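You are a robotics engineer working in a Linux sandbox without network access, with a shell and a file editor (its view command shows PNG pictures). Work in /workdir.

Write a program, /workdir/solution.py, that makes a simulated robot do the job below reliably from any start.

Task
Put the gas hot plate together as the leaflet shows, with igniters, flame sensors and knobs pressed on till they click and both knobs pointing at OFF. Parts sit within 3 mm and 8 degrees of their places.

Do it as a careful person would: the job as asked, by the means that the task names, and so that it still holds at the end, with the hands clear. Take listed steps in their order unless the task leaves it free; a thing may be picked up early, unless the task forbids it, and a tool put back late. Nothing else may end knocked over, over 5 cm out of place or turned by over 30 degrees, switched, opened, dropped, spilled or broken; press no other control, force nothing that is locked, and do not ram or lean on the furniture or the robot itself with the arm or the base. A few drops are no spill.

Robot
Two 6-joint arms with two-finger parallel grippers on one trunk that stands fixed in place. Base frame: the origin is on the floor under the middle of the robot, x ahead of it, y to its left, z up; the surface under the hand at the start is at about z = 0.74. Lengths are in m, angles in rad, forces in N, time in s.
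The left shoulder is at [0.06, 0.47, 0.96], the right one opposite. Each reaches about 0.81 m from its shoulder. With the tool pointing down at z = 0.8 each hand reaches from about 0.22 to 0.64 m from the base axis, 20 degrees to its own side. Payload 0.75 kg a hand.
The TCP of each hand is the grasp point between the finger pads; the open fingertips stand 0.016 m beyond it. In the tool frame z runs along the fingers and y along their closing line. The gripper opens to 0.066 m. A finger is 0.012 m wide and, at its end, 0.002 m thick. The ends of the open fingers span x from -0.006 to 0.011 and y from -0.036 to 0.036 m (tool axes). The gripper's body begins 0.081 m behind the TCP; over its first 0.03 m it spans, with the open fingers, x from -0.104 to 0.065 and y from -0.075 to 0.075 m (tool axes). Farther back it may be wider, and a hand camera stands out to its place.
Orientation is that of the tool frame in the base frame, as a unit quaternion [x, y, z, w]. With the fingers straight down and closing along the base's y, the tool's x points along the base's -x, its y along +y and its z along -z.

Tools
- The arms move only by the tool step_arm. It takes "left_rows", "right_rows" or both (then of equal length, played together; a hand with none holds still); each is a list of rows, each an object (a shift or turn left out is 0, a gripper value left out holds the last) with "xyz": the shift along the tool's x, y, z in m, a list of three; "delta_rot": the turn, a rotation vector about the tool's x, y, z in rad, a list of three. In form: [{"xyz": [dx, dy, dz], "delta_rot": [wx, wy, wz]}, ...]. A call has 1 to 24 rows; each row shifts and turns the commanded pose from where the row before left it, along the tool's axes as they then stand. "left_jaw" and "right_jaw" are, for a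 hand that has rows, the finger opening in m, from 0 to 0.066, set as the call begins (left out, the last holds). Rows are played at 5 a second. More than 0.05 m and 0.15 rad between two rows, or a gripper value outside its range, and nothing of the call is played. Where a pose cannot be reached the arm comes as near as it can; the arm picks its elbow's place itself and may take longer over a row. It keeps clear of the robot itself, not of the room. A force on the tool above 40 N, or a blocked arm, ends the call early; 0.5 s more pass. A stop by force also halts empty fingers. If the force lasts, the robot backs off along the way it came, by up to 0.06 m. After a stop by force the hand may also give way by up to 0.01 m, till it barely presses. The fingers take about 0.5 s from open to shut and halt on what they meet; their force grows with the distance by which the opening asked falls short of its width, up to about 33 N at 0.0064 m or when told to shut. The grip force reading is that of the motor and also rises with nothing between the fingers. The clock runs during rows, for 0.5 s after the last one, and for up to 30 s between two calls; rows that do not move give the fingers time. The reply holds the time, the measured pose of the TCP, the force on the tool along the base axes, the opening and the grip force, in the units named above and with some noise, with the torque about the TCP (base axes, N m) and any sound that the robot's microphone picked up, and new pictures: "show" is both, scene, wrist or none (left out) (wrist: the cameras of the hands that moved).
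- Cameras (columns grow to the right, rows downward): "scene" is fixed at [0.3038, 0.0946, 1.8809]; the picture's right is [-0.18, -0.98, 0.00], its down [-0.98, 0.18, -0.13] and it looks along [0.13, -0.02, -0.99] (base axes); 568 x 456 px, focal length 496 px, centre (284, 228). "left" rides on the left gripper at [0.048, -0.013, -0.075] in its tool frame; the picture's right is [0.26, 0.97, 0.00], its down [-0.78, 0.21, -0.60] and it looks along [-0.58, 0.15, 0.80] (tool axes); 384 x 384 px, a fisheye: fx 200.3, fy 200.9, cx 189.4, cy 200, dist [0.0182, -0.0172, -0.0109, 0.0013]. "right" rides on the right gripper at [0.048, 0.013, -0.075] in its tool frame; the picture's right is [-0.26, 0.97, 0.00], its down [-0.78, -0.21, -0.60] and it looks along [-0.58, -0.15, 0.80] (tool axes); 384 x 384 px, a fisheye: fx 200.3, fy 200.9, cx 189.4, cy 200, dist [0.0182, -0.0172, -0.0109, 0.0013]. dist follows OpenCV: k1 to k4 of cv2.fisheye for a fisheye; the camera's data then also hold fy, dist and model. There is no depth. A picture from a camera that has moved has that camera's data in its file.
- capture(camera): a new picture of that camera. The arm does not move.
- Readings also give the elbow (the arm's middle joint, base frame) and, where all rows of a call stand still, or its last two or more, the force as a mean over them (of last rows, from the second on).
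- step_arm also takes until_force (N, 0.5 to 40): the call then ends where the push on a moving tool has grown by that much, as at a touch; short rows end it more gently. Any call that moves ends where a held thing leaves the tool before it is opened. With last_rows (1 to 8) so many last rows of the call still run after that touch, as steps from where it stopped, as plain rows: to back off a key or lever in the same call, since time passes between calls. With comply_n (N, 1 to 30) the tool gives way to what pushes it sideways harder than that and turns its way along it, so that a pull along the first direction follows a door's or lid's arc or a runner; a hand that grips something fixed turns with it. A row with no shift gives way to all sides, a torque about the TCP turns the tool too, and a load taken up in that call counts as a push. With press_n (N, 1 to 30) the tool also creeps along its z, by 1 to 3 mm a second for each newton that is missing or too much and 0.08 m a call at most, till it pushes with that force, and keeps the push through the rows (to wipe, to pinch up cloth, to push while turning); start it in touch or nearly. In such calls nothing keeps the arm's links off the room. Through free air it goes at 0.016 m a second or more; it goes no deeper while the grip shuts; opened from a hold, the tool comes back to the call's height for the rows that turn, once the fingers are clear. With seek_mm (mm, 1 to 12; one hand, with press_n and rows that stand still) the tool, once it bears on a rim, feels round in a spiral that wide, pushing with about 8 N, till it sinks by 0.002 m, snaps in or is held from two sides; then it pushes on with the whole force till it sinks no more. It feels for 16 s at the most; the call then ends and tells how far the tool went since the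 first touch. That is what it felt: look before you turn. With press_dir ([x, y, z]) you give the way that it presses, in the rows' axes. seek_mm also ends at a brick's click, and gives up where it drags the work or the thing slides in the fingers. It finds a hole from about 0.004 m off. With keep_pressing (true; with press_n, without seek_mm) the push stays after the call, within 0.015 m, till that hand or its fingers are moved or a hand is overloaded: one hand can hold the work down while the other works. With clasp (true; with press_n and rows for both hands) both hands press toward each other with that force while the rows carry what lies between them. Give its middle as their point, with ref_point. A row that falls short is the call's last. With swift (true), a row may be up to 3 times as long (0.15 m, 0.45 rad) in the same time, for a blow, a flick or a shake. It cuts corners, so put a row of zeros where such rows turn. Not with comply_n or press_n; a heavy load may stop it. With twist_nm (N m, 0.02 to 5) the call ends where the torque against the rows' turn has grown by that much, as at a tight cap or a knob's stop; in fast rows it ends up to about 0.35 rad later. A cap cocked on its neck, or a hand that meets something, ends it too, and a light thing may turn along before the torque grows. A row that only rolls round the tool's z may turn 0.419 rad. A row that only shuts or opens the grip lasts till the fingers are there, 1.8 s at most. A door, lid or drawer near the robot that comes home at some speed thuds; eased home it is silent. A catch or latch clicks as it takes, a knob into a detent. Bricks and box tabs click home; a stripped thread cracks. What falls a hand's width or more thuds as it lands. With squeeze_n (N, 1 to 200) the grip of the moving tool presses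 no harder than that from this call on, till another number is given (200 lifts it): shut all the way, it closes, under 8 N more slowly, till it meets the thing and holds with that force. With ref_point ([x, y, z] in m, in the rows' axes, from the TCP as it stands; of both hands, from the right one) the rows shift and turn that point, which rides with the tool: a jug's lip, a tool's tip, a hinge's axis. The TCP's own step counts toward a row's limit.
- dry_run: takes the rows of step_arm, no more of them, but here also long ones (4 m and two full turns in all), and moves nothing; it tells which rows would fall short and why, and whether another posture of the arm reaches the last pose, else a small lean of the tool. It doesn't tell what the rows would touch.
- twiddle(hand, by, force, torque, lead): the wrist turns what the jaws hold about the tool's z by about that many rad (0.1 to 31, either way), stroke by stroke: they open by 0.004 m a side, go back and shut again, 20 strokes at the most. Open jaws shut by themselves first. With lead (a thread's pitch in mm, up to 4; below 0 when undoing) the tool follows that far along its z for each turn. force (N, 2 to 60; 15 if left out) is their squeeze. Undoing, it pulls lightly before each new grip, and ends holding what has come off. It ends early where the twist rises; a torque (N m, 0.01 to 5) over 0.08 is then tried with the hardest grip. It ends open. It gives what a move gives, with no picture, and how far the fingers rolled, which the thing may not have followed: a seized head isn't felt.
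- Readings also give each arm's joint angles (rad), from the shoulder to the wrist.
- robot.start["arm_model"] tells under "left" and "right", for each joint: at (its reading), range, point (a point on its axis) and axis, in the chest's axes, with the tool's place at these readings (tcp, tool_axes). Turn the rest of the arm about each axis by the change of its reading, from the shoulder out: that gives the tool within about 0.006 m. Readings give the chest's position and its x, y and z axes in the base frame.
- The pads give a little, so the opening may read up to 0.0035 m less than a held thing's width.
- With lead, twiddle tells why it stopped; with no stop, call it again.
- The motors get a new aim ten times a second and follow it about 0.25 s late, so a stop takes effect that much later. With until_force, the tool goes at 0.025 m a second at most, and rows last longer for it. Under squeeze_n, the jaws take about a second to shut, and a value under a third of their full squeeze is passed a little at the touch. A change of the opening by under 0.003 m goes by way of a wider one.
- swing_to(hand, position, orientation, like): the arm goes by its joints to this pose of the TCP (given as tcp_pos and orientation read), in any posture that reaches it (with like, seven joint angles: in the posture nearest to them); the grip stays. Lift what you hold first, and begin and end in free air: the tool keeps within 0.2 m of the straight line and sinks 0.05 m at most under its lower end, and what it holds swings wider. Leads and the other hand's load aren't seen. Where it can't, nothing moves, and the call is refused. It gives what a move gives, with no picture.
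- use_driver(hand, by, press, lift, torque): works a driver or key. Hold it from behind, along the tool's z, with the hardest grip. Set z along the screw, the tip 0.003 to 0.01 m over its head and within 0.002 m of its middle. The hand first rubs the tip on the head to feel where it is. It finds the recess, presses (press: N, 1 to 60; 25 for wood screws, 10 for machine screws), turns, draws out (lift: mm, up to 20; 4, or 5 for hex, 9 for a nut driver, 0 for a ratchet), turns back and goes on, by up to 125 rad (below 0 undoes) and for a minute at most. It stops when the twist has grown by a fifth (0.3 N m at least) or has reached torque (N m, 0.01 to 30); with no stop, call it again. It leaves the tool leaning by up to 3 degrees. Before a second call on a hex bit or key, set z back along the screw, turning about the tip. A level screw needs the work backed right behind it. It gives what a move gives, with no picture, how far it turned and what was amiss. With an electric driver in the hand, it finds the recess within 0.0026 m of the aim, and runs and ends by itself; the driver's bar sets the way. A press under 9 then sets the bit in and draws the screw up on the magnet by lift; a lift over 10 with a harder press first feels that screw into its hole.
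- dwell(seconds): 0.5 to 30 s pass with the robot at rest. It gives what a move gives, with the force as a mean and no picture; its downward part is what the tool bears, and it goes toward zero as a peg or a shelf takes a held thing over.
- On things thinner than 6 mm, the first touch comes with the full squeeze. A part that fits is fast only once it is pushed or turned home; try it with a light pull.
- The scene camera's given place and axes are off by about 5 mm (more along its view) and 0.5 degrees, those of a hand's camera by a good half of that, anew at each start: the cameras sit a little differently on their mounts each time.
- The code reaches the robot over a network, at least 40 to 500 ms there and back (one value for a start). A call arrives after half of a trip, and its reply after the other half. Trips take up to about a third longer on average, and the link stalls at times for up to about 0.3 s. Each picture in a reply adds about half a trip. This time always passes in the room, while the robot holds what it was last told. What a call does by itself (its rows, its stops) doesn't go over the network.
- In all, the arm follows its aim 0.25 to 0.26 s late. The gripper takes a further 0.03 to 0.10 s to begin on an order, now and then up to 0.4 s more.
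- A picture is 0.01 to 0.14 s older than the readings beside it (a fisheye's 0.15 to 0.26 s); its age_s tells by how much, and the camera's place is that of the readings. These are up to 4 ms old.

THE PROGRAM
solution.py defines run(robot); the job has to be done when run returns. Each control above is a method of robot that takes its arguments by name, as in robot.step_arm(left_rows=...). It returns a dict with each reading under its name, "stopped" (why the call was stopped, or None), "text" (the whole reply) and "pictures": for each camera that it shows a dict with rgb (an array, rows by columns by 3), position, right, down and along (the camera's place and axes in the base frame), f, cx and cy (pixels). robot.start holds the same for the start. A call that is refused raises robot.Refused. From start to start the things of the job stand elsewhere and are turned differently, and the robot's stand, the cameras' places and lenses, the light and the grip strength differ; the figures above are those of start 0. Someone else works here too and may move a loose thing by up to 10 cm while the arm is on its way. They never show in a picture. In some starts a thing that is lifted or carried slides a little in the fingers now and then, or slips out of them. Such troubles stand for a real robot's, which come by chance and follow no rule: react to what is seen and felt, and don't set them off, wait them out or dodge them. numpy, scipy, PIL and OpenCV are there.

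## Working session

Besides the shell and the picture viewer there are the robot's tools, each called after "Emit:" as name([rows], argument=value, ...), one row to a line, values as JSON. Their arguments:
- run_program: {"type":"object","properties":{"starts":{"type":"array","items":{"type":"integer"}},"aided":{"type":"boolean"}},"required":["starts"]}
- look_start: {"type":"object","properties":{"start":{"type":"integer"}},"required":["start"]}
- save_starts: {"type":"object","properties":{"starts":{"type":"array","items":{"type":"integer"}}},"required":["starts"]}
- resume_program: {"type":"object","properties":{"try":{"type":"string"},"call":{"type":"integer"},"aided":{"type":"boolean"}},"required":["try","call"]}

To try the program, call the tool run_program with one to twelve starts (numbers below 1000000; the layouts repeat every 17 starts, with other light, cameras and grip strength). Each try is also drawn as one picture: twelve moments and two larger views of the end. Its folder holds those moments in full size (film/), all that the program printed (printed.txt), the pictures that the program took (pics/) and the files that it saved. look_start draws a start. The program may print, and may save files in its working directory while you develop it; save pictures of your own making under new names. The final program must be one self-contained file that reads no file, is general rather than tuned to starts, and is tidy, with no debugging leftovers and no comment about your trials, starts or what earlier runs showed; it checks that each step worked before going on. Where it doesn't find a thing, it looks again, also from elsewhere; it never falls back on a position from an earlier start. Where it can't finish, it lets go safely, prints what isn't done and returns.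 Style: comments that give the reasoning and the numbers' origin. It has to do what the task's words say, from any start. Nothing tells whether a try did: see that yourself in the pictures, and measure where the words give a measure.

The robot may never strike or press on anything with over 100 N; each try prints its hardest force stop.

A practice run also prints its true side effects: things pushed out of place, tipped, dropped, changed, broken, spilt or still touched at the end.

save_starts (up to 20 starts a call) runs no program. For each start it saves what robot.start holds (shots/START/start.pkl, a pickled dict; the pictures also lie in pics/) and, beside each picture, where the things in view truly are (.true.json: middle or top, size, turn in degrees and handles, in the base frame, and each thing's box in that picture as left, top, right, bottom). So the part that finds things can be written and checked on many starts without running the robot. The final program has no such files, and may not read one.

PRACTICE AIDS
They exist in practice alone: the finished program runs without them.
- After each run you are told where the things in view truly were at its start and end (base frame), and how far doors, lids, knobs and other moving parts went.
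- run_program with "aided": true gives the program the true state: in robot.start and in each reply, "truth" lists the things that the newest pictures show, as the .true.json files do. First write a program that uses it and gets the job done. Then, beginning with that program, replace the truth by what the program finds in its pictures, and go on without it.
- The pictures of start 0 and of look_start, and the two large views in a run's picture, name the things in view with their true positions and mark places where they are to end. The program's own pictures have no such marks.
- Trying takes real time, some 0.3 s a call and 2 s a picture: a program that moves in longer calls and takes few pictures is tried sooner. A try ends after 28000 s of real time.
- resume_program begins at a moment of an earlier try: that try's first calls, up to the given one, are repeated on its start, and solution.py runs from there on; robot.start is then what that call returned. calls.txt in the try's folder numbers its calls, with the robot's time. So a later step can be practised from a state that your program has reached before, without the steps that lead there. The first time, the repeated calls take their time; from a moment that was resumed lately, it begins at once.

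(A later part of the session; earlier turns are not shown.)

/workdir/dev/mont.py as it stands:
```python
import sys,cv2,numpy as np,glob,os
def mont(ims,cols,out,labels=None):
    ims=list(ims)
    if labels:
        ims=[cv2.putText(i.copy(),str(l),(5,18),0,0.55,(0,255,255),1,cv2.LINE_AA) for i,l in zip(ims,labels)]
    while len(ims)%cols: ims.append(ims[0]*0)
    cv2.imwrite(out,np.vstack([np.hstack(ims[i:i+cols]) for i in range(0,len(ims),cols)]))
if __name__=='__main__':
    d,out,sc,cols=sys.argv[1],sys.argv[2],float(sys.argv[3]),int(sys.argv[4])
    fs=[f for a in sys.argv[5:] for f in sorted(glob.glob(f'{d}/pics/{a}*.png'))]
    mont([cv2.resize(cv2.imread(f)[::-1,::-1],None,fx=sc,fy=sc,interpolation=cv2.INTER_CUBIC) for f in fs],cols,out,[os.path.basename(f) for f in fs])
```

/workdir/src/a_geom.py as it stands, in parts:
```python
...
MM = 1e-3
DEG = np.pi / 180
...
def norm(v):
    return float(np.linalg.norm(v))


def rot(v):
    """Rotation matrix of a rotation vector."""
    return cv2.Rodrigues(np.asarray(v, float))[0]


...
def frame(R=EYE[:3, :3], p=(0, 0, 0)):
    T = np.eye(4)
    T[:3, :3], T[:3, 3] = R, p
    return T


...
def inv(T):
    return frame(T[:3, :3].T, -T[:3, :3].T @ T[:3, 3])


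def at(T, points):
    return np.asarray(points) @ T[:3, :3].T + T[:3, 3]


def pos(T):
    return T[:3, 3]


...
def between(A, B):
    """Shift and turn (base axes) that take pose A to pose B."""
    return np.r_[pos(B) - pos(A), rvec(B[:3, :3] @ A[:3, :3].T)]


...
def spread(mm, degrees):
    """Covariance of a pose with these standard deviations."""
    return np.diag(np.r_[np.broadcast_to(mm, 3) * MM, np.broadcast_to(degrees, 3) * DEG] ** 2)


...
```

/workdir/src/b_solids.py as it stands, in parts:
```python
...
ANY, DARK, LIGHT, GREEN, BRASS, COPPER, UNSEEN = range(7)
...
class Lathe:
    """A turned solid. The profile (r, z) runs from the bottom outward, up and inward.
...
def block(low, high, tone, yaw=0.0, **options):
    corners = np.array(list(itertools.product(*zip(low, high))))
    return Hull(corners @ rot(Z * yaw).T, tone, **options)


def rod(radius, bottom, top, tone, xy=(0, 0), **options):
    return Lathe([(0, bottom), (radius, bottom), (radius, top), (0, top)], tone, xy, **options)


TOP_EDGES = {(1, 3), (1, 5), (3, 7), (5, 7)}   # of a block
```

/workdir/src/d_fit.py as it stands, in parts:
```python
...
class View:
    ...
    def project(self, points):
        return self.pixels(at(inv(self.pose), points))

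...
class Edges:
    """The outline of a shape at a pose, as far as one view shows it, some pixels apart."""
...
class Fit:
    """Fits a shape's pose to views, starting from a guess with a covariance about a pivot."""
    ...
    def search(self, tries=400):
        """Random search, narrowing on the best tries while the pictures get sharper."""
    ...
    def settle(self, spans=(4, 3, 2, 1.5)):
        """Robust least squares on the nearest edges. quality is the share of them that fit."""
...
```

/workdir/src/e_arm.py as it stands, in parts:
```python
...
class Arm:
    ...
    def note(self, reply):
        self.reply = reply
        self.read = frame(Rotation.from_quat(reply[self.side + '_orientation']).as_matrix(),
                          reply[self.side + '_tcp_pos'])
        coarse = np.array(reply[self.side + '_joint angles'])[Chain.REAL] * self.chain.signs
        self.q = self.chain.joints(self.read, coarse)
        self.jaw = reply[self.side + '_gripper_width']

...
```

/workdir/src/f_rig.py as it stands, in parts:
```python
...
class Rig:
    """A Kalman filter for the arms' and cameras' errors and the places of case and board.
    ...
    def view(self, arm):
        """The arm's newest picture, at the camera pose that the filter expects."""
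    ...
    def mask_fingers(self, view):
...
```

Emit:
run_program(starts=[4], aided=true)

```text
start 4: the program ran to its end; ended at 233 s after 84 calls; force stops 1, the hardest at 40 N; side effects: stove cap large is still touched; picture: runs/011_start4/film.png
truly, at the start (base frame, m): chrome drip ring middle [0.36, 0.29, 0.759], turned -90.0 degrees; large burner head middle [0.34, 0.17, 0.764], turned -90.0 degrees; large burner cap middle [0.34, -0.068, 0.759], turned -90.0 degrees; iron grate middle [0.586, 0.347, 0.779], turned -150.0 degrees; chrome drip ring middle [0.411, -0.258, 0.759], turned 179.0 degrees; small burner head middle [0.41, -0.367, 0.764], turned -4.0 degrees; small burner cap middle [0.286, 0.045, 0.759], turned -46.0 degrees; iron grate middle [0.61, -0.296, 0.779], turned 163.0 degrees; white igniter middle [0.355, 0.091, 0.766], turned 162.0 degrees; burner knob middle [0.397, 0.395, 0.763], turned 144.0 degrees; white igniter middle [0.38, 0.003, 0.766], turned 73.0 degrees; copper flame sensor middle [0.496, -0.404, 0.766], turned 29.0 degrees; burner knob middle [0.289, -0.383, 0.763], turned -105.0 degrees; hot plate case middle [0.505, 0.01, 0.791], turned -90.0 degrees; hot plate job board middle [0.45, 0.01, 0.748], turned -90.0 degrees
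truly, at the end (base frame, m): chrome drip ring middle [0.361, 0.283, 0.759], turned -88.0 degrees; large burner head middle [0.362, 0.145, 0.764], turned -123.0 degrees; large burner cap middle [0.359, -0.022, 0.995], turned -88.0 degrees; iron grate middle [0.586, 0.347, 0.779], turned -150.0 degrees; chrome drip ring middle [0.411, -0.258, 0.759], turned 179.0 degrees; small burner head middle [0.41, -0.367, 0.764], turned -4.0 degrees; small burner cap middle [0.286, 0.045, 0.759], turned -46.0 degrees; iron grate middle [0.61, -0.296, 0.779], turned 163.0 degrees; white igniter middle [0.355, 0.091, 0.766], turned 162.0 degrees; copper flame sensor middle [0.452, 0.231, 0.757], turned 51.0 degrees; burner knob middle [0.397, 0.395, 0.763], turned 144.0 degrees; white igniter middle [0.38, 0.003, 0.766], turned 73.0 degrees; copper flame sensor middle [0.496, -0.404, 0.766], turned 29.0 degrees; burner knob middle [0.289, -0.383, 0.763], turned -105.0 degrees; hot plate case middle [0.504, 0.011, 0.791], turned -90.0 degrees; hot plate job board middle [0.45, 0.01, 0.748], turned -90.0 degrees
 N
54 shut p [338.07 171.14 783.  ] [-1.65  0.84 -1.7 ] F [-1.9, 1.5, 1.8] w 0.0 25.4 stops so far: 1, the hardest at 40 N
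55 lifted p [342.83 173.33 834.52]  F [-0.3, -0.2, -3.4] w 0.0 25.3 stops so far: 1, the hardest at 40 N
58 shown p [ 353.24  -23.18 1028.56] [ 0.47 -4.61 -1.62] F [-6.5, -14.9, -1.2] w 0.0659 0.1 stops so far: 1, the hardest at 40 N
59 shown p [ 344.9   -23.91 1009.63] [-3.    2.59 -2.22] F [0.3, 0.9, 3.3] w 0.0659 0.0 stops so far: 1, the hardest at 40 N
60 shown p [345.85 -24.86 988.22] [-2.18  1.44  0.94] F [-0.3, 0.0, 1.6] w 0.0659 0.0 stops so far: 1, the hardest at 40 N
[0.86, 0.6]
65 near p [515.88 104.33 866.05] [-0.78 -0.93  1.35] F [0.9, -0.2, 1.4] w 0.0 24.9 stops so far: 1, the hardest at 40 N
67 in p [516.5  104.69 848.35] [-0.17 -0.57 -0.35] F [0.7, -0.9, 1.1] w 0.0 25.2 stops so far: 1, the hardest at 40 N
68 push3 p [514.85 109.15 840.14] [-1.82  3.89 -8.55] F [-0.9, 0.5, 0.9] w 0.0 25.3 stops so far: 1, the hardest at 40 N
69 relax p [515.25 110.07 839.82] [-1.42  4.81 -8.87] F [0.8, -1.2, 1.4] w 0.0 25.2 stops so far: 1, the hardest at 40 N
70 open p [515.21 106.97 842.16] [-1.46  1.71 -6.54] F [0.9, -1.9, 1.3] w 0.014 0.0 stops so far: 1, the hardest at 40 N
71 up p [517.42 106.31 889.84] [0.75 1.05 1.14] F [-0.8, -0.4, -2.8] w 0.0659 0.2 stops so far: 1, the hardest at 40 N
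[0.88, None]
74 above p [339.59 -68.88 788.05] [-0.17 -0.54  0.35] F [0.9, 1.9, 2.6] w 0.0659 0.0 stops so far: 1, the hardest at 40 N
75 at p [341.22 -67.33 776.68] [1.45 1.01 0.98] F [-3.0, -2.1, 2.0] w 0.0659 0.0 stops so far: 1, the hardest at 40 N
76 shut p [341.78 -65.46 776.21] [2.01 2.88 0.51] F [-2.9, -3.4, 0.8] w 0.0542 32.6 stops so far: 1, the hardest at 40 N
77 lifted p [339.36 -69.07 823.8 ]  F [0.3, 0.4, -4.9] w 0.0542 32.7 stops so far: 1, the hardest at 40 N
80 shown p [ 350.57   21.52 1028.22] [ 1.57  0.76 -4.14] F [-6.5, 8.8, -2.7] w 0.0659 0.2 stops so far: 1, the hardest at 40 N
81 shown p [ 346.4    27.92 1014.57] [ 2.55 -1.3   2.36] F [3.9, -4.3, -1.2] w 0.0659 0.1 left hand out of reach, approached as far as the arm can: row 6 (row 6: the arm can't take that pose from this posture; short by 0.011 m and 0.052 rad) stops so far: 1, the hardest at 40 N
82 shown p [ 349.09   31.1  1012.99] [ 4.97  2.45 27.63] F [1.7, -1.3, 0.5] w 0.0659 0.0 left hand out of reach, approached as far as the arm can: row 2 (row 2: the arm can't take that pose from this posture; short by 0.004 m and 0.07 rad) stops so far: 1, the hardest at 40 N
```

```bash
cd /workdir && cut -c1-230 runs/011_start4/printed.txt | head -48; ls runs/011_start4/pics | grep png | tr '\n' ' '
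```

```text
fingers 0.9896876465909135
[0.9, 0.6] [0.93, 0.63] [0.92, 0.64] [0.82, 0.81] [0.9, 0.56] [-4.96 -6.06  2.07 18.61 43.37 22.81  8.75 -0.29  1.6  -3.6   8.43 -0.85 -0.52  1.08 -1.6  -0.18  1.32 -4.62 -5.27  0.17]
fingers 0.9871607094640243
[0.93, None] [0.95, 0.65] [0.87, 0.5] [0.9, 0.61] [0.93, 0.46] [ -6.17  -9.36  10.27  10.39 -42.42  -6.34  -4.43   0.07   0.13   3.42   1.45  -0.93  -1.66   0.68   1.9   -0.09   0.46  -2.78   1.86   6.42]
13 [0.81, 0.79]
14 [None, 0.71]
16 [0.73, 0.67]
17 [None, None]
19 [0.6, 0.56]
21 [0.61, 0.5]
23 [None, 0.51]
25 [None, None]
27 [None, None]
28 [0.67, 0.67]
[None, None]
30 above p [479.42 220.72 798.53] [10.81  3.86  5.94] F [0.5, 0.1, 2.6] w 0.03 0.0 stops so far: 1, the hardest at 40 N
31 at p [478.5  219.24 789.32] [9.88 2.38 8.73] F [1.1, 5.9, 6.1] w 0.0293 0.1 stops so far: 1, the hardest at 40 N
32 shut p [475.58 216.94 785.56] [6.97 0.08 4.97] F [-0.2, 0.3, 1.9] w 0.0 23.8 stops so far: 1, the hardest at 40 N
33 lifted p [473.08 215.6  839.55]  F [3.5, -2.1, -2.1] w 0.0 23.5 stops so far: 1, the hardest at 40 N
36 shown p [ 350.31  -19.31 1029.73] [-2.45 -0.74 -0.5 ] F [-2.9, -3.7, -2.4] w 0.0659 0.0 stops so far: 1, the hardest at 40 N
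37 shown p [ 345.47  -24.16 1014.26] [-2.41  2.37  2.38] F [0.2, 0.5, 2.5] w 0.0659 0.0 stops so far: 1, the hardest at 40 N
38 shown p [348.09 -25.42 988.2 ] [0.08 0.9  0.91] F [1.0, 1.5, 2.6] w 0.0659 0.2 stops so far: 1, the hardest at 40 N
[0.86, None]
43 near p [549.28 103.36 860.82] [-0.4  -2.61  0.23] F [0.8, -0.7, 2.2] w 0.0 24.0 stops so far: 1, the hardest at 40 N
45 in p [551.07 108.72 843.09] [ 1.39  2.74 -1.5 ] F [1.7, 1.5, 1.9] w 0.0 23.5 stops so far: 1, the hardest at 40 N
46 push5 p [548.89 110.75 839.19] [-0.79  4.78 -5.4 ] F [1.7, 0.7, 4.9] w 0.0 23.2 stops so far: 1, the hardest at 40 N
47 push10 p [547.82 112.   836.48] [-1.86  6.02 -8.11] F [8.3, -4.6, 13.2] w 0.0 23.3 stops so far: 1, the hardest at 40 N
48 relax p [547.37 111.89 836.44] [-2.31  5.92 -8.15] F [-0.9, -0.1, 4.7] w 0.0 23.8 stops so far: 1, the hardest at 40 N
49 open p [555.26 122.31 836.8 ] [ 5.58 16.34 -7.79] F [2.5, 5.0, 1.0] w 0.0242 0.1 stops so far: 1, the hardest at 40 N
50 up p [548.84 106.51 885.17] [-0.85  0.53  0.58] F [0.1, 0.9, -1.9] w 0.025 0.1 stops so far: 1, the hardest at 40 N
[0.88, None]
52 above p [347.07 176.52 795.76] [ 7.35  6.22 -0.94] F [1.4, -0.2, 1.1] w 0.0659 0.1 stops so far: 1, the hardest at 40 N
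53 at p [339.27 170.55 784.42] [-0.45  0.25 -0.27] F [1.0, -0.2, 2.4] w 0.0659 0.1 stops so far: 1, the hardest at 40 N
54 shut p [338.07 171.14 783.  ] [-1.65  0.84 -1.7 ] F [-1.9, 1.5, 1.8] w 0.0 25.4 stops so far: 1, the hardest at 40 N
55 lifted p [342.83 173.33 834.52]  F [-0.3, -0.2, -3.4] w 0.0 25.3 stops so far: 1, the hardest at 40 N
58 shown p [ 353.24  -23.18 1028.56] [ 0.47 -4.61 -1.62] F [-6.5, -14.9, -1.2] w 0.0659 0.1 stops so far: 1, the hardest at 40 N
59 shown p [ 344.9   -23.91 1009.63] [-3.    2.59 -2.22] F [0.3, 0.9, 3.3] w 0.0659 0.0 stops so far: 1, the hardest at 40 N
60 shown p [345.85 -24.86 988.22] [-2.18  1.44  0.94] F [-0.3, 0.0, 1.6] w 0.0659 0.0 stops so far: 1, the hardest at 40 N
[0.86, 0.6]
65 near p [515.88 104.33 866.05] [-0.78 -0.93  1.35] F [0.9, -0.2, 1.4] w 0.0 24.9 stops so far: 1, the hardest at 40 N
67 in p [516.5  104.69 848.35] [-0.17 -0.57 -0.35] F [0.7, -0.9, 1.1] w 0.0 25.2 stops so far: 1, the hardest at 40 N
68 push3 p [514.85 109.15 840.14] [-1.82  3.89 -8.55] F [-0.9, 0.5, 0.9] w 0.0 25.3 stops so far: 1, the hardest at 40 N
69 relax p [515.25 110.07 839.82] [-1.42  4.81 -8.87] F [0.8, -1.2, 1.4] w 0.0 25.2 stops so far: 1, the hardest at 40 N
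70 open p [515.21 106.97 842.16] [-1.46  1.71 -6.54] F [0.9, -1.9, 1.3] w 0.014 0.0 stops so far: 1, the hardest at 40 N
71 up p [517.42 106.31 889.84] [0.75 1.05 1.14] F [-0.8, -0.4, -2.8] w 0.0659 0.2 stops so far: 1, the hardest at 40 N
[0.88, None]
74 above p [339.59 -68.88 788.05] [-0.17 -0.54  0.35] F [0.9, 1.9, 2.6] w 0.0659 0.0 stops so far: 1, the hardest at 40 N
75 at p [341.22 -67.33 776.68] [1.45 1.01 0.98] F [-3.0, -2.1, 2.0] w 0.0659 0.0 stops so far: 1, the hardest at 40 N
000_left.png 000_right.png 000_scene.png 002_right.png 004_right.png 005_right.png 007_right.png 008_right.png 012_left.png 013_left.png 015_left.png 016_left.png 018_left.png 019_left.png 021_left.png 024_left.png 025_left.png 027_left.png 030_left.png 032_left.png 035_left.png 037_left.png 039_left.png 040_left.png 043_left.png 044_left.png 046_left.png 047_left.png 050_right.png 052_right.png 053_right.png 059_left.png 060_left.png 063_left.png 064_left.png 065_left.png 068_left.png 069_left.png 070_left.png 073_left.png 074_left.png 075_left.png 077_left.png 080_right.png 081_right.png 082_right.png 087_left.png 089_left.png 091_left.png 092_left.png 095_left.png 096_left.png 099_right.png 101_right.png 102_right.png 104_right.png 105_right.png 107_left.png 109_left.png 110_left.png 
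```

View /workdir/runs/011_start4/film.png

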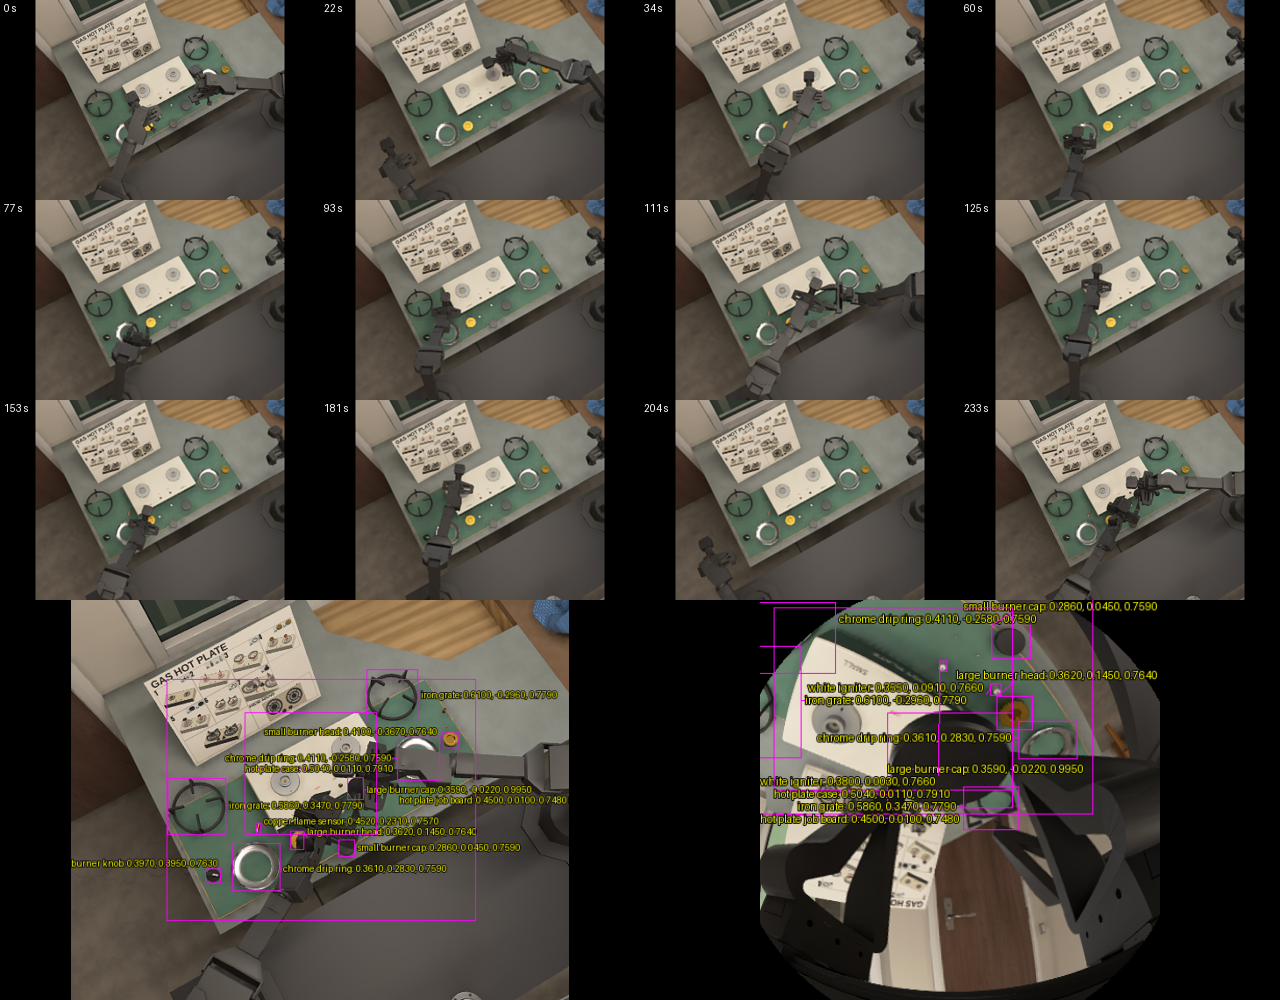

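```bash
cd /workdir && python3 dev/mont.py runs/011_start4 tmp/m.png 1.2 4 019 021 024 025 027 030 032 035 037 039 040 043 && python3 - <<'EOF'
import pickle
start,log,notes=pickle.load(open('/workdir/runs/011_start4/log.pkl','rb'))
for i,(n,kw,r,t) in enumerate(log[:32]):
    ex=[l for l in r['text'].split('\n') if not l.startswith(('clock','left_','right_','chest','left joints','right joints'))]
    if i>10: print(i+1,len(kw.get('left_rows',[])),r['left_tcp_pos'],r['left_joint angles'],r['stopped'],ex)
EOF
```

```text
12 16 [0.482, 0.1284, 0.9312] [0.654, 0.653, 0.0, 1.028, 0.07, 1.388, -0.733] None []
13 22 [0.3345, 0.3085, 0.8005] [0.524, 0.265, 0.0, 2.196, 0.017, 0.712, -0.021] None []
14 19 [0.3452, 0.303, 0.7862] [0.525, 0.276, 0.0, 2.655, -0.014, -0.489, 0.019] None []
15 24 [0.3497, 0.3038, 0.8757] [0.52, -0.127, 0.0, 2.597, -0.185, -0.014, 0.19] None ["left hand out of reach, approached as far as the arm can: row 4 (row 4: the arm can't take that pose from this posture; short by 0.011 m and 0.052 rad)"]
16 1 [0.35, 0.3037, 0.8761] [0.518, -0.127, 0.0, 2.595, -0.194, -0.012, 0.195] None []
17 19 [0.2781, 0.297, 0.8438] [0.815, 0.164, 0.0, 2.974, 0.236, -1.028, -0.077] None ["left hand out of reach, approached as far as the arm can: row 3 (row 3: the arm would meet the robot's body; short by 0.015 m and 0.052 rad)"]
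18 24 [0.2768, 0.2977, 0.8433] [0.82, 0.169, 0.0, 2.978, 0.241, -1.037, -0.075] None ["left hand out of reach, approached as far as the arm can: row 1 (row 1: the arm would meet the robot's body; short by 0.044 m and 0.087 rad)"]
19 4 [0.3007, 0.2806, 0.8226] [0.777, 0.312, 0.0, 2.866, 0.195, -1.058, -0.072] None []
20 24 [0.2914, 0.269, 0.8235] [0.862, 0.466, 0.0, 2.878, 0.234, -1.335, -0.051] None ["left hand out of reach, approached as far as the arm can: row 2 (row 2: the arm would meet the robot's body; short by 0.017 m and 0.14 rad)"]
21 1 [0.2912, 0.2691, 0.8226] [0.864, 0.475, 0.0, 2.88, 0.234, -1.344, -0.051] None []
22 24 [0.291, 0.2693, 0.8225] [0.864, 0.475, 0.0, 2.88, 0.234, -1.344, -0.051] None ["left hand out of reach, approached as far as the arm can: row 1 (row 1: the arm would meet the robot's body; short by 0.036 m and 0.14 rad)"]
23 7 [0.3422, 0.2446, 0.7935] [0.75, 0.517, 0.0, 2.663, 0.157, -1.094, -0.089] None []
24 24 [0.3349, 0.2434, 0.7848] [0.775, 0.717, 0.0, 2.665, 0.155, -1.445, -0.07] None ["left hand out of reach, approached as far as the arm can: row 2 (row 2: the arm would meet the robot's body; short by 0.008 m and 0.105 rad)"]
25 1 [0.3348, 0.2436, 0.7846] [0.778, 0.721, 0.0, 2.663, 0.162, -1.449, -0.07] None []
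26 24 [0.3349, 0.2436, 0.7845] [0.778, 0.721, 0.0, 2.663, 0.162, -1.449, -0.07] None ["left hand out of reach, approached as far as the arm can: row 1 (row 1: the arm would meet the robot's body; short by 0.03 m and 0.122 rad)"]
27 7 [0.3648, 0.2157, 0.7623] [0.77, 0.714, 0.0, 2.506, 0.157, -1.203, -0.094] stopped in row 6 (left hand): the force on the tool passed its limit at 40 N (the readings are from after the stop); the commanded pose is now the measured one ['stops so far: 1, the hardest at 40 N', 'stopped in row 6 (left hand): the force on the tool passed its limit at 40 N (the readings are from after the stop); the commanded pose is now the measured one']
28 18 [0.3475, 0.1921, 0.7967] [0.768, 0.326, 0.0, 2.407, -0.002, -0.286, -0.009] None ['stops so far: 1, the hardest at 40 N']
29 17 [0.4884, 0.2354, 0.8349] [0.499, 0.41, 0.0, 1.878, 0.014, 0.4, -0.017] None ['stops so far: 1, the hardest at 40 N']
30 9 [0.4801, 0.2243, 0.7954] [0.524, 0.499, 0.0, 1.897, 0.042, 0.293, -0.044] None ['stops so far: 1, the hardest at 40 N']
31 5 [0.4792, 0.2229, 0.7861] [0.529, 0.518, 0.0, 1.908, 0.044, 0.251, -0.038] None ['stops so far: 1, the hardest at 40 N']
32 3 [0.4762, 0.2205, 0.7824] [0.534, 0.525, 0.0, 1.909, 0.056, 0.251, -0.059] None ['stops so far: 1, the hardest at 40 N']
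```

View /workdir/tmp/m.png

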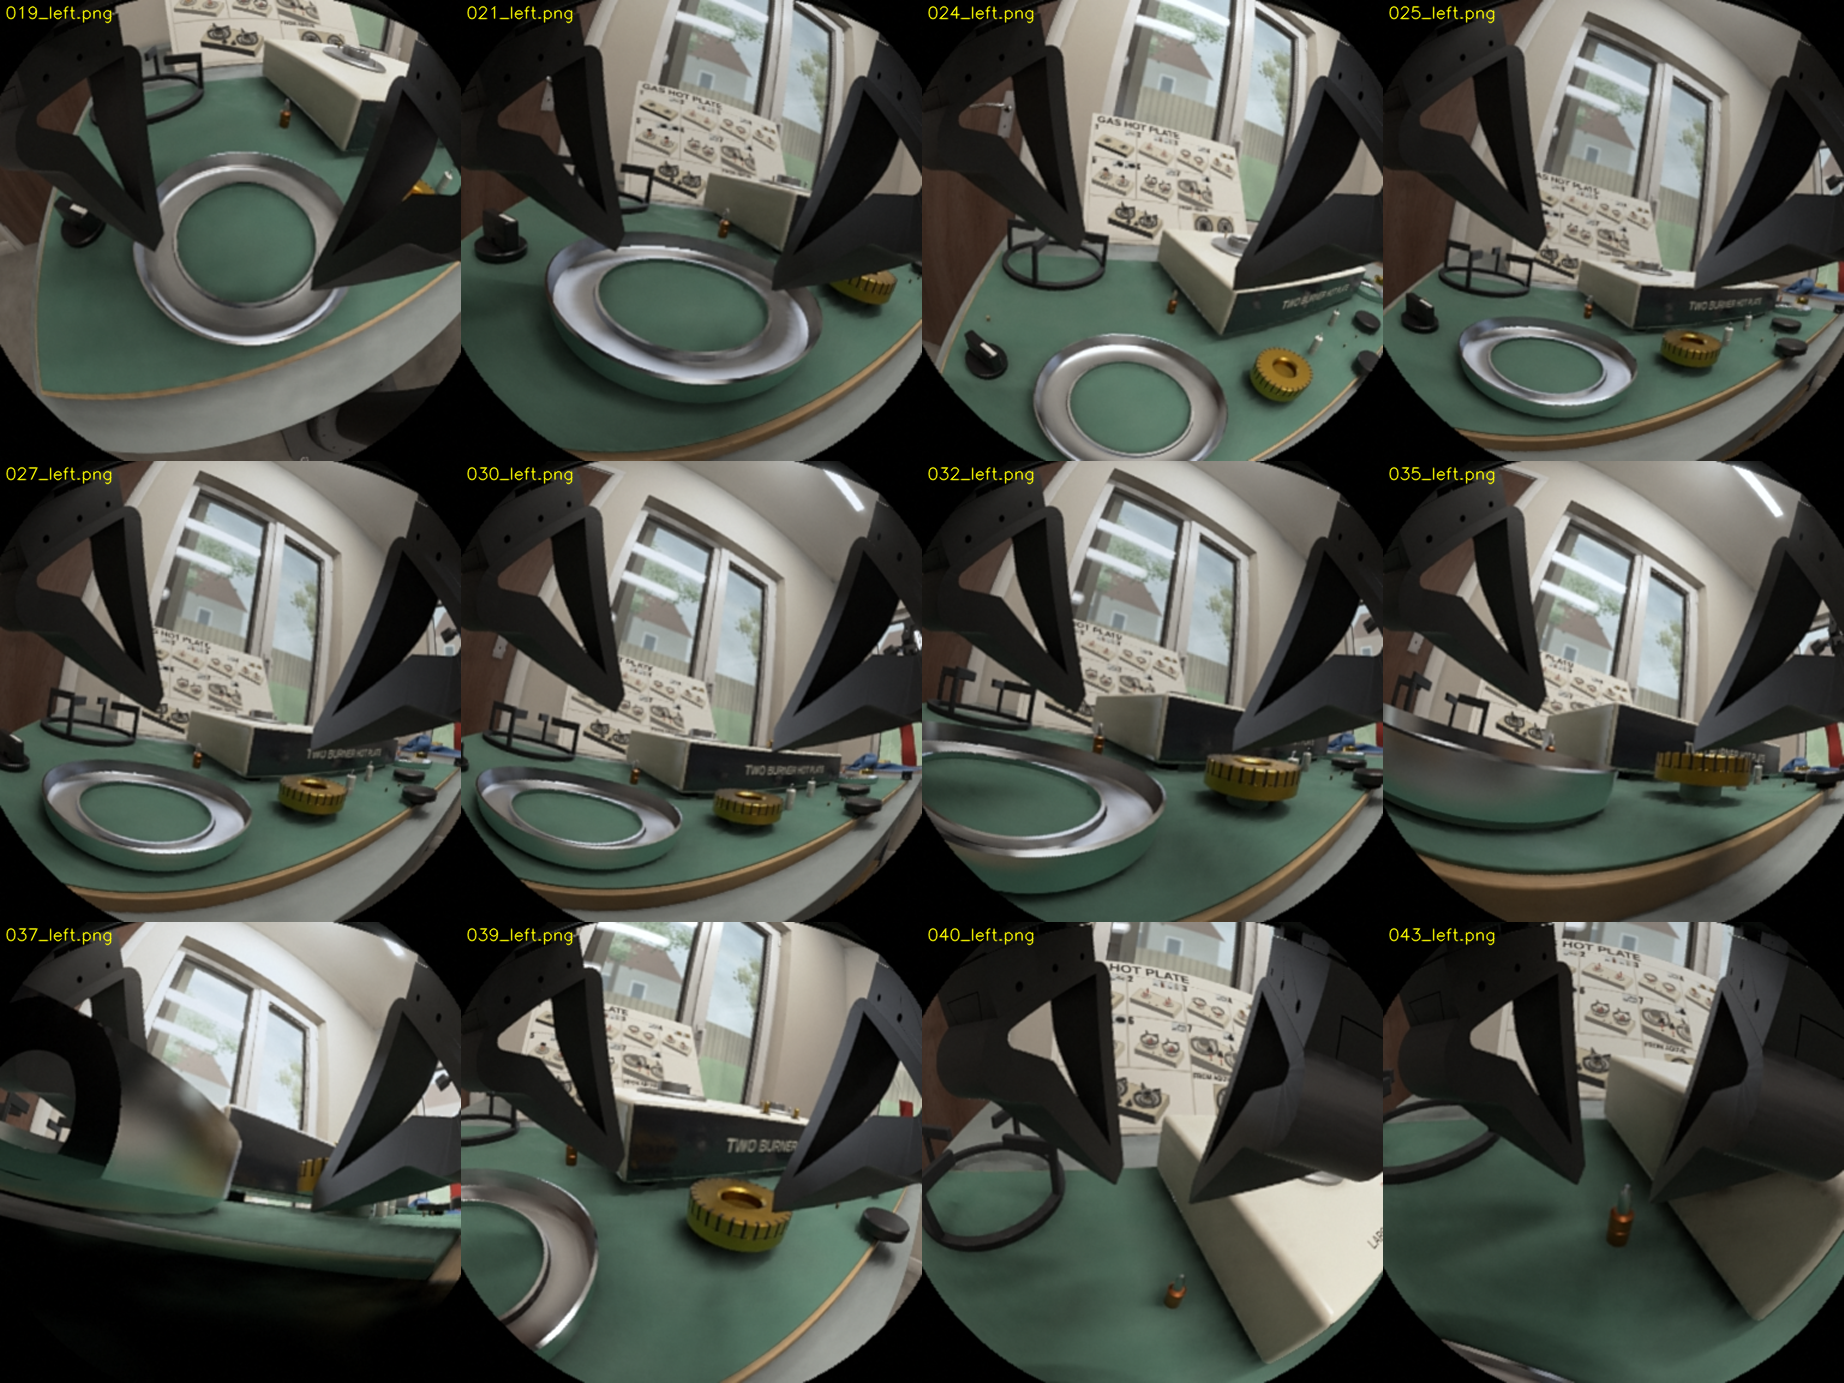

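```bash
cd /workdir && python3 dev/mont.py runs/011_start4 tmp/m.png 1.6 3 099 102 105 107 109 110
```

```text
(no output)
```

View /workdir/tmp/m.png

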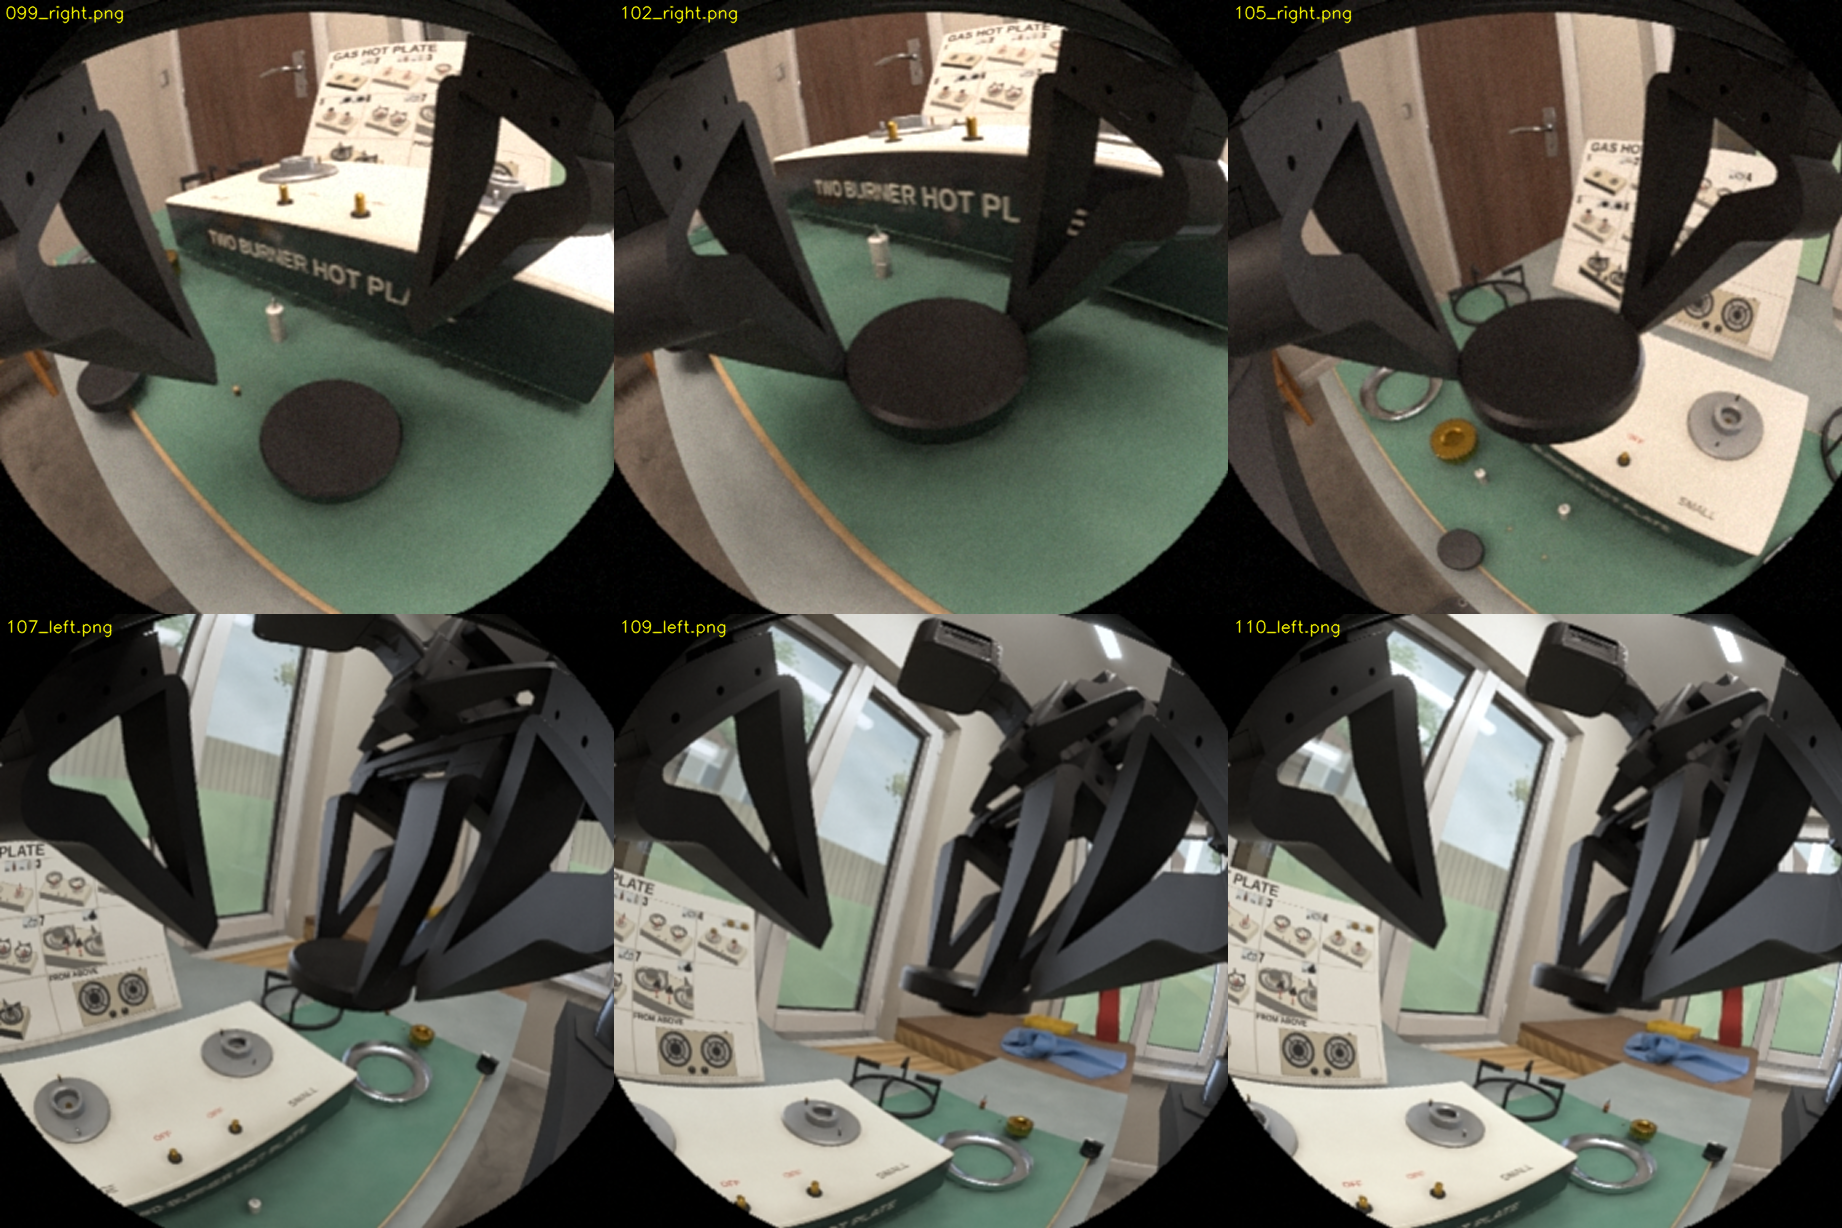

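```bash
cd /workdir && cat > dev/load.py <<'EOF'
import glob
for f in sorted(glob.glob('/workdir/src/[a-z]_*.py')): exec(open(f).read())
exec(open('/workdir/dev/tools.py').read())
def oldviews(run):
    start,log,notes=pickle.load(open(f'/workdir/runs/{run}/log.pkl','rb'));V={}
    class R: pass
    r=R();r.start=start;rig=Rig(r)
    for n in notes:
        if n[0]=='view':
            _,i,side,pose,tool,case,board=n;rep=log[i][2]
            if side not in rep['pictures']: continue
            A=rig.arms[side];A.note(rep);v=rig.view(A);A.nominal_mount=inv(tool)@pose;rig.mask_fingers(v);v.pose=pose;v.tool=tool;v.case=case;v.board=board;v.side=side;V[i+1]=v
    return V
def zoom(v,p,mm,size=300,things=(),others=()):
    half=mm*MM/norm(pos(v.pose)-p)*200;sc=size/2/half
    c=v.project(np.array(p));M=np.array([[sc,0,size/2-sc*c[0]],[0,sc,size/2-sc*c[1]]])
    im=cv2.warpAffine(v.rgb[:,:,::-1],M,(size,size),flags=cv2.INTER_CUBIC)
    im=(255*(im/255.)**0.7).astype(np.uint8)
    for shape,T in things:
        for u in Edges(v,shape,T,others,2.0).uv: cv2.circle(im,tuple(np.rint((M@[*u,1])*16).astype(int)),14,(0,0,255),-1,cv2.LINE_AA,4)
    return np.ascontiguousarray(im[::-1,::-1]) if v.bends is not None else im
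EOF
cat > tmp/z.py <<'EOF'
exec(open('dev/load.py').read())
V=oldviews('011_start4');print(V.keys())
P=lambda *a:np.array(a)
it=[(14,P(.397,.395,.763),30),(13,P(.397,.395,.763),30),(16,P(.397,.395,.763),30),(23,P(.34,.17,.764),40),(25,P(.34,.17,.764),40),(28,P(.34,.17,.764),45),
(16,P(.586,.347,.779),90),(17,P(.586,.347,.779),90),(23,P(.586,.347,.779),90),(29,P(.586,.347,.779),90),(29,P(.47,.216,.766),22),(31,P(.47,.216,.766),22),
(14,P(.31,.32,.76),30),(23,P(.36,.23,.76),30),(25,P(.36,.23,.76),30),(13,P(.36,.29,.76),70),(81,P(.36,-.02,1.0),45),(76,P(.38,.003,.766),22)]
mont([zoom(V[i],p,mm) for i,p,mm in it],6,'tmp/m.png',[i for i,_,_ in it])
EOF
python3 tmp/z.py
```

```text
dict_keys([6, 12, 13, 14, 16, 17, 19, 21, 23, 25, 27, 28, 29, 31, 32, 33, 34, 36, 37, 38, 42, 43, 45, 46, 47, 49, 50, 51, 53, 54, 55, 56, 58, 59, 60, 64, 65, 67, 68, 70, 71, 73, 75, 76, 77, 78, 80, 81, 82])
```

View /workdir/tmp/m.png

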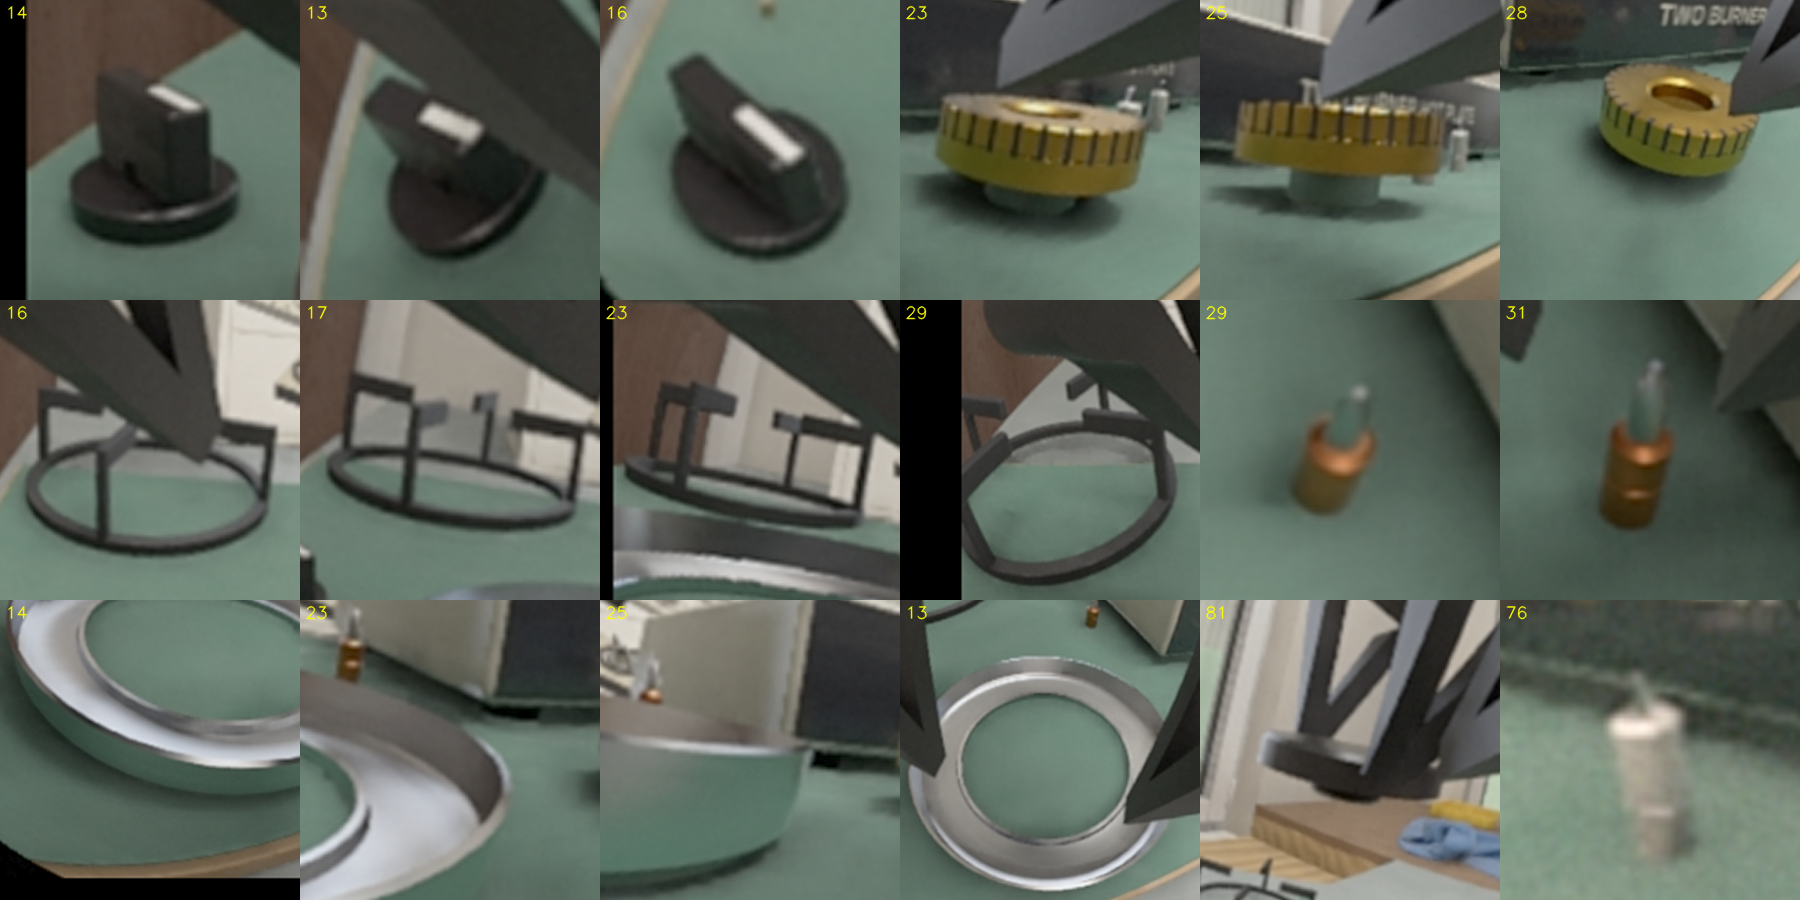

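```bash
cd /workdir && cat > dev/par.py <<'EOF'
def ring_f(g,v=None): return [Lathe([(g['ri'],0),(g['rb'],0),(g['rt'],g['h']),(g['rt']-1.5,g['h']),(g['rb']-1.5,1.5),(g['ri']+2,1.5),(g['ri']+2,g['hl']),(g['ri'],g['hl']),(g['ri'],0),(g['rb'],0)],ANY,rims=(2,7,8),walls=(1,),creases=(2,))]
ring_g=dict(ri=42,rb=61,rt=64,h=14,hl=4)
def head_f(g,v=None): return [Lathe([(0,g['z0']),(g['r'],g['z0']),(g['r'],g['h']),(g['rr']+g['c'],g['h']),(g['rr'],g['h']-g['c']),(g['rr'],g['h']-g['d']),(0,g['h']-g['d'])],BRASS,rims=(1,2),walls=(1,),creases=(3,)),rod(g['rs'],0,g['z0'],ANY,rims=(1,))]
head_g=dict(z0=10,r=27,h=24,rr=11,c=1.5,d=7,rs=12)
def cap_f(g,v=None): return [Lathe([(0,g['z0']),(g['r'],g['z0']),(g['r'],g['h']-g['c']),(g['r']-g['c'],g['h']),(0,g['h'])],DARK),rod(g['rs'],0,g['z0'],DARK,rims=(1,))]
cap_g=dict(z0=6,r=28,h=15,c=1.5,rs=10)
def knob_f(g,v=None): return [rod(g['r'],0,g['hs'],DARK),block((-g['l'],-g['w'],g['hs']),(g['l'],g['w'],g['h']),DARK),block((g['p0'],-g['pw'],g['h']),(g['p1'],g['pw'],g['h']+.3),LIGHT,lines=TOP_EDGES,always=True)]
knob_g=dict(r=18,hs=5,l=16,w=4.5,h=23,p0=2,p1=15,pw=2)
def grate_f(g,v=None):
    s=[Lathe([(g['ri'],0),(g['ro'],0),(g['ro'],g['hr']),(g['ri'],g['hr']),(g['ri'],0),(g['ro'],0)],DARK,walls=())]
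    for k in range(4): s+=[block((g['pi'],-g['pw'],g['hr']),(g['po'],g['pw'],g['za']),DARK,k*np.pi/2+np.pi/4),block((g['ai'],-g['aw'],g['za']),(g['ao'],g['aw'],g['h']),DARK,k*np.pi/2+np.pi/4)]
    return s
grate_g=dict(ri=67,ro=74,hr=6,pi=67,po=73,pw=3,za=44,h=54,ai=34,ao=73,aw=3)
def sensor_f(g,v=None): return [rod(g['r'],0,g['hb'],COPPER),rod(g['r2'],g['hb'],g['h2'],ANY)]
sensor_g=dict(r=5,hb=15,r2=3,h2=25)
def ign_f(g,v=None): return [rod(g['r'],0,g['hb'],LIGHT),rod(g['r2'],g['hb'],g['h2'],UNSEEN,rims=(),walls=())]
ign_g=dict(r=5,hb=22,r2=1.2,h2=28)
def joint_ba(fn,g,free,views,T,mm,cov=spread(1.5,0.3),sc=8,out='tmp/m.png',spans=(4,3,2,1.5,1.5),mid=10):
    Ts=T if isinstance(T,list) else [T]*len(views)
    poses=[Fit([v],fn(g),t,cov).search().pose for v,t in zip(views,Ts)]
    g,poses=ba(fn,g,free,[(v,i,()) for i,v in enumerate(views)],poses,cov,spans,p0=Ts)
    print([np.round(between(t,P)[:3]*1e3,1).tolist() for t,P in zip(Ts,poses)])
    return g,[zoom(v,at(P,Z*mid*MM),mm,300,[(fn(g),P)]) for v,P in zip(views,poses)]
EOF
cat > tmp/z.py <<'EOF'
exec(open('dev/load.py').read());exec(open('dev/par.py').read())
V=oldviews('011_start4');ims=[]
F=lambda x,y,yaw=0:frame(rot(Z*yaw*DEG),(x,y,.752))
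ims+=joint_ba(ring_f,ring_g,['ri','h','hl'],[V[i] for i in (13,14,16,17,19,21)],F(.36,.29),75)[1]
ims+=joint_ba(head_f,head_g,['z0','rr','rs','h'],[V[i] for i in (16,17,19,21,23,25)],F(.34,.17),40)[1]
for yaw in (0,90,180,270): print(yaw,[round(Fit([V[i]],knob_f(knob_g),F(.397,.395,144+yaw),spread(1.5,.3)).search().settle().quality,2) for i in (13,14,16,17)])
for yaw in (0,45): print(yaw,[round(Fit([V[i]],grate_f(grate_g),F(.586,.347,-150+yaw),spread(1.5,.3)).search().settle().quality,2) for i in (13,14,16,17)])
mont(ims,6,'tmp/m.png')
EOF
python3 tmp/z.py
```

```text
span 4 rms 0.773 n 1075
span 3 rms 0.614 n 1018
span 2 rms 0.475 n 850
span 1.5 rms 0.379 n 736
span 1.5 rms 0.361 n 770
ri=42.10(0.05) h=13.50(0.09) hl=3.34(0.13)
[[1.1, 0.9, 0.3], [2.3, -0.4, -1.0], [1.3, -0.3, -0.3], [0.2, -2.2, -2.9], [6.1, -0.3, -2.3], [4.9, -0.9, -1.4]]
span 4 rms 0.874 n 419
span 3 rms 0.539 n 480
span 2 rms 0.362 n 453
span 1.5 rms 0.291 n 415
span 1.5 rms 0.293 n 411
z0=8.86(0.13) rr=10.63(0.14) rs=12.11(0.12) h=23.11(0.14)
[[1.9, -2.9, -4.3], [-1.9, -3.3, -2.8], [5.1, -2.3, -2.7], [5.9, -1.7, -2.8], [4.8, -2.1, -2.2], [4.3, -1.3, -1.4]]
0 [np.float64(0.47), np.float64(0.42), np.float64(0.48), np.float64(0.5)]
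90 [np.float64(0.87), np.float64(0.73), np.float64(0.85), np.float64(0.84)]
180 [np.float64(0.6), np.float64(0.44), np.float64(0.47), np.float64(0.5)]
270 [np.float64(0.67), np.float64(0.6), np.float64(0.71), np.float64(0.73)]
0 [np.float64(0.75), np.float64(0.87), np.float64(0.83), np.float64(0.72)]
45 [np.float64(0.4), np.float64(0.43), np.float64(0.52), np.float64(0.47)]
```

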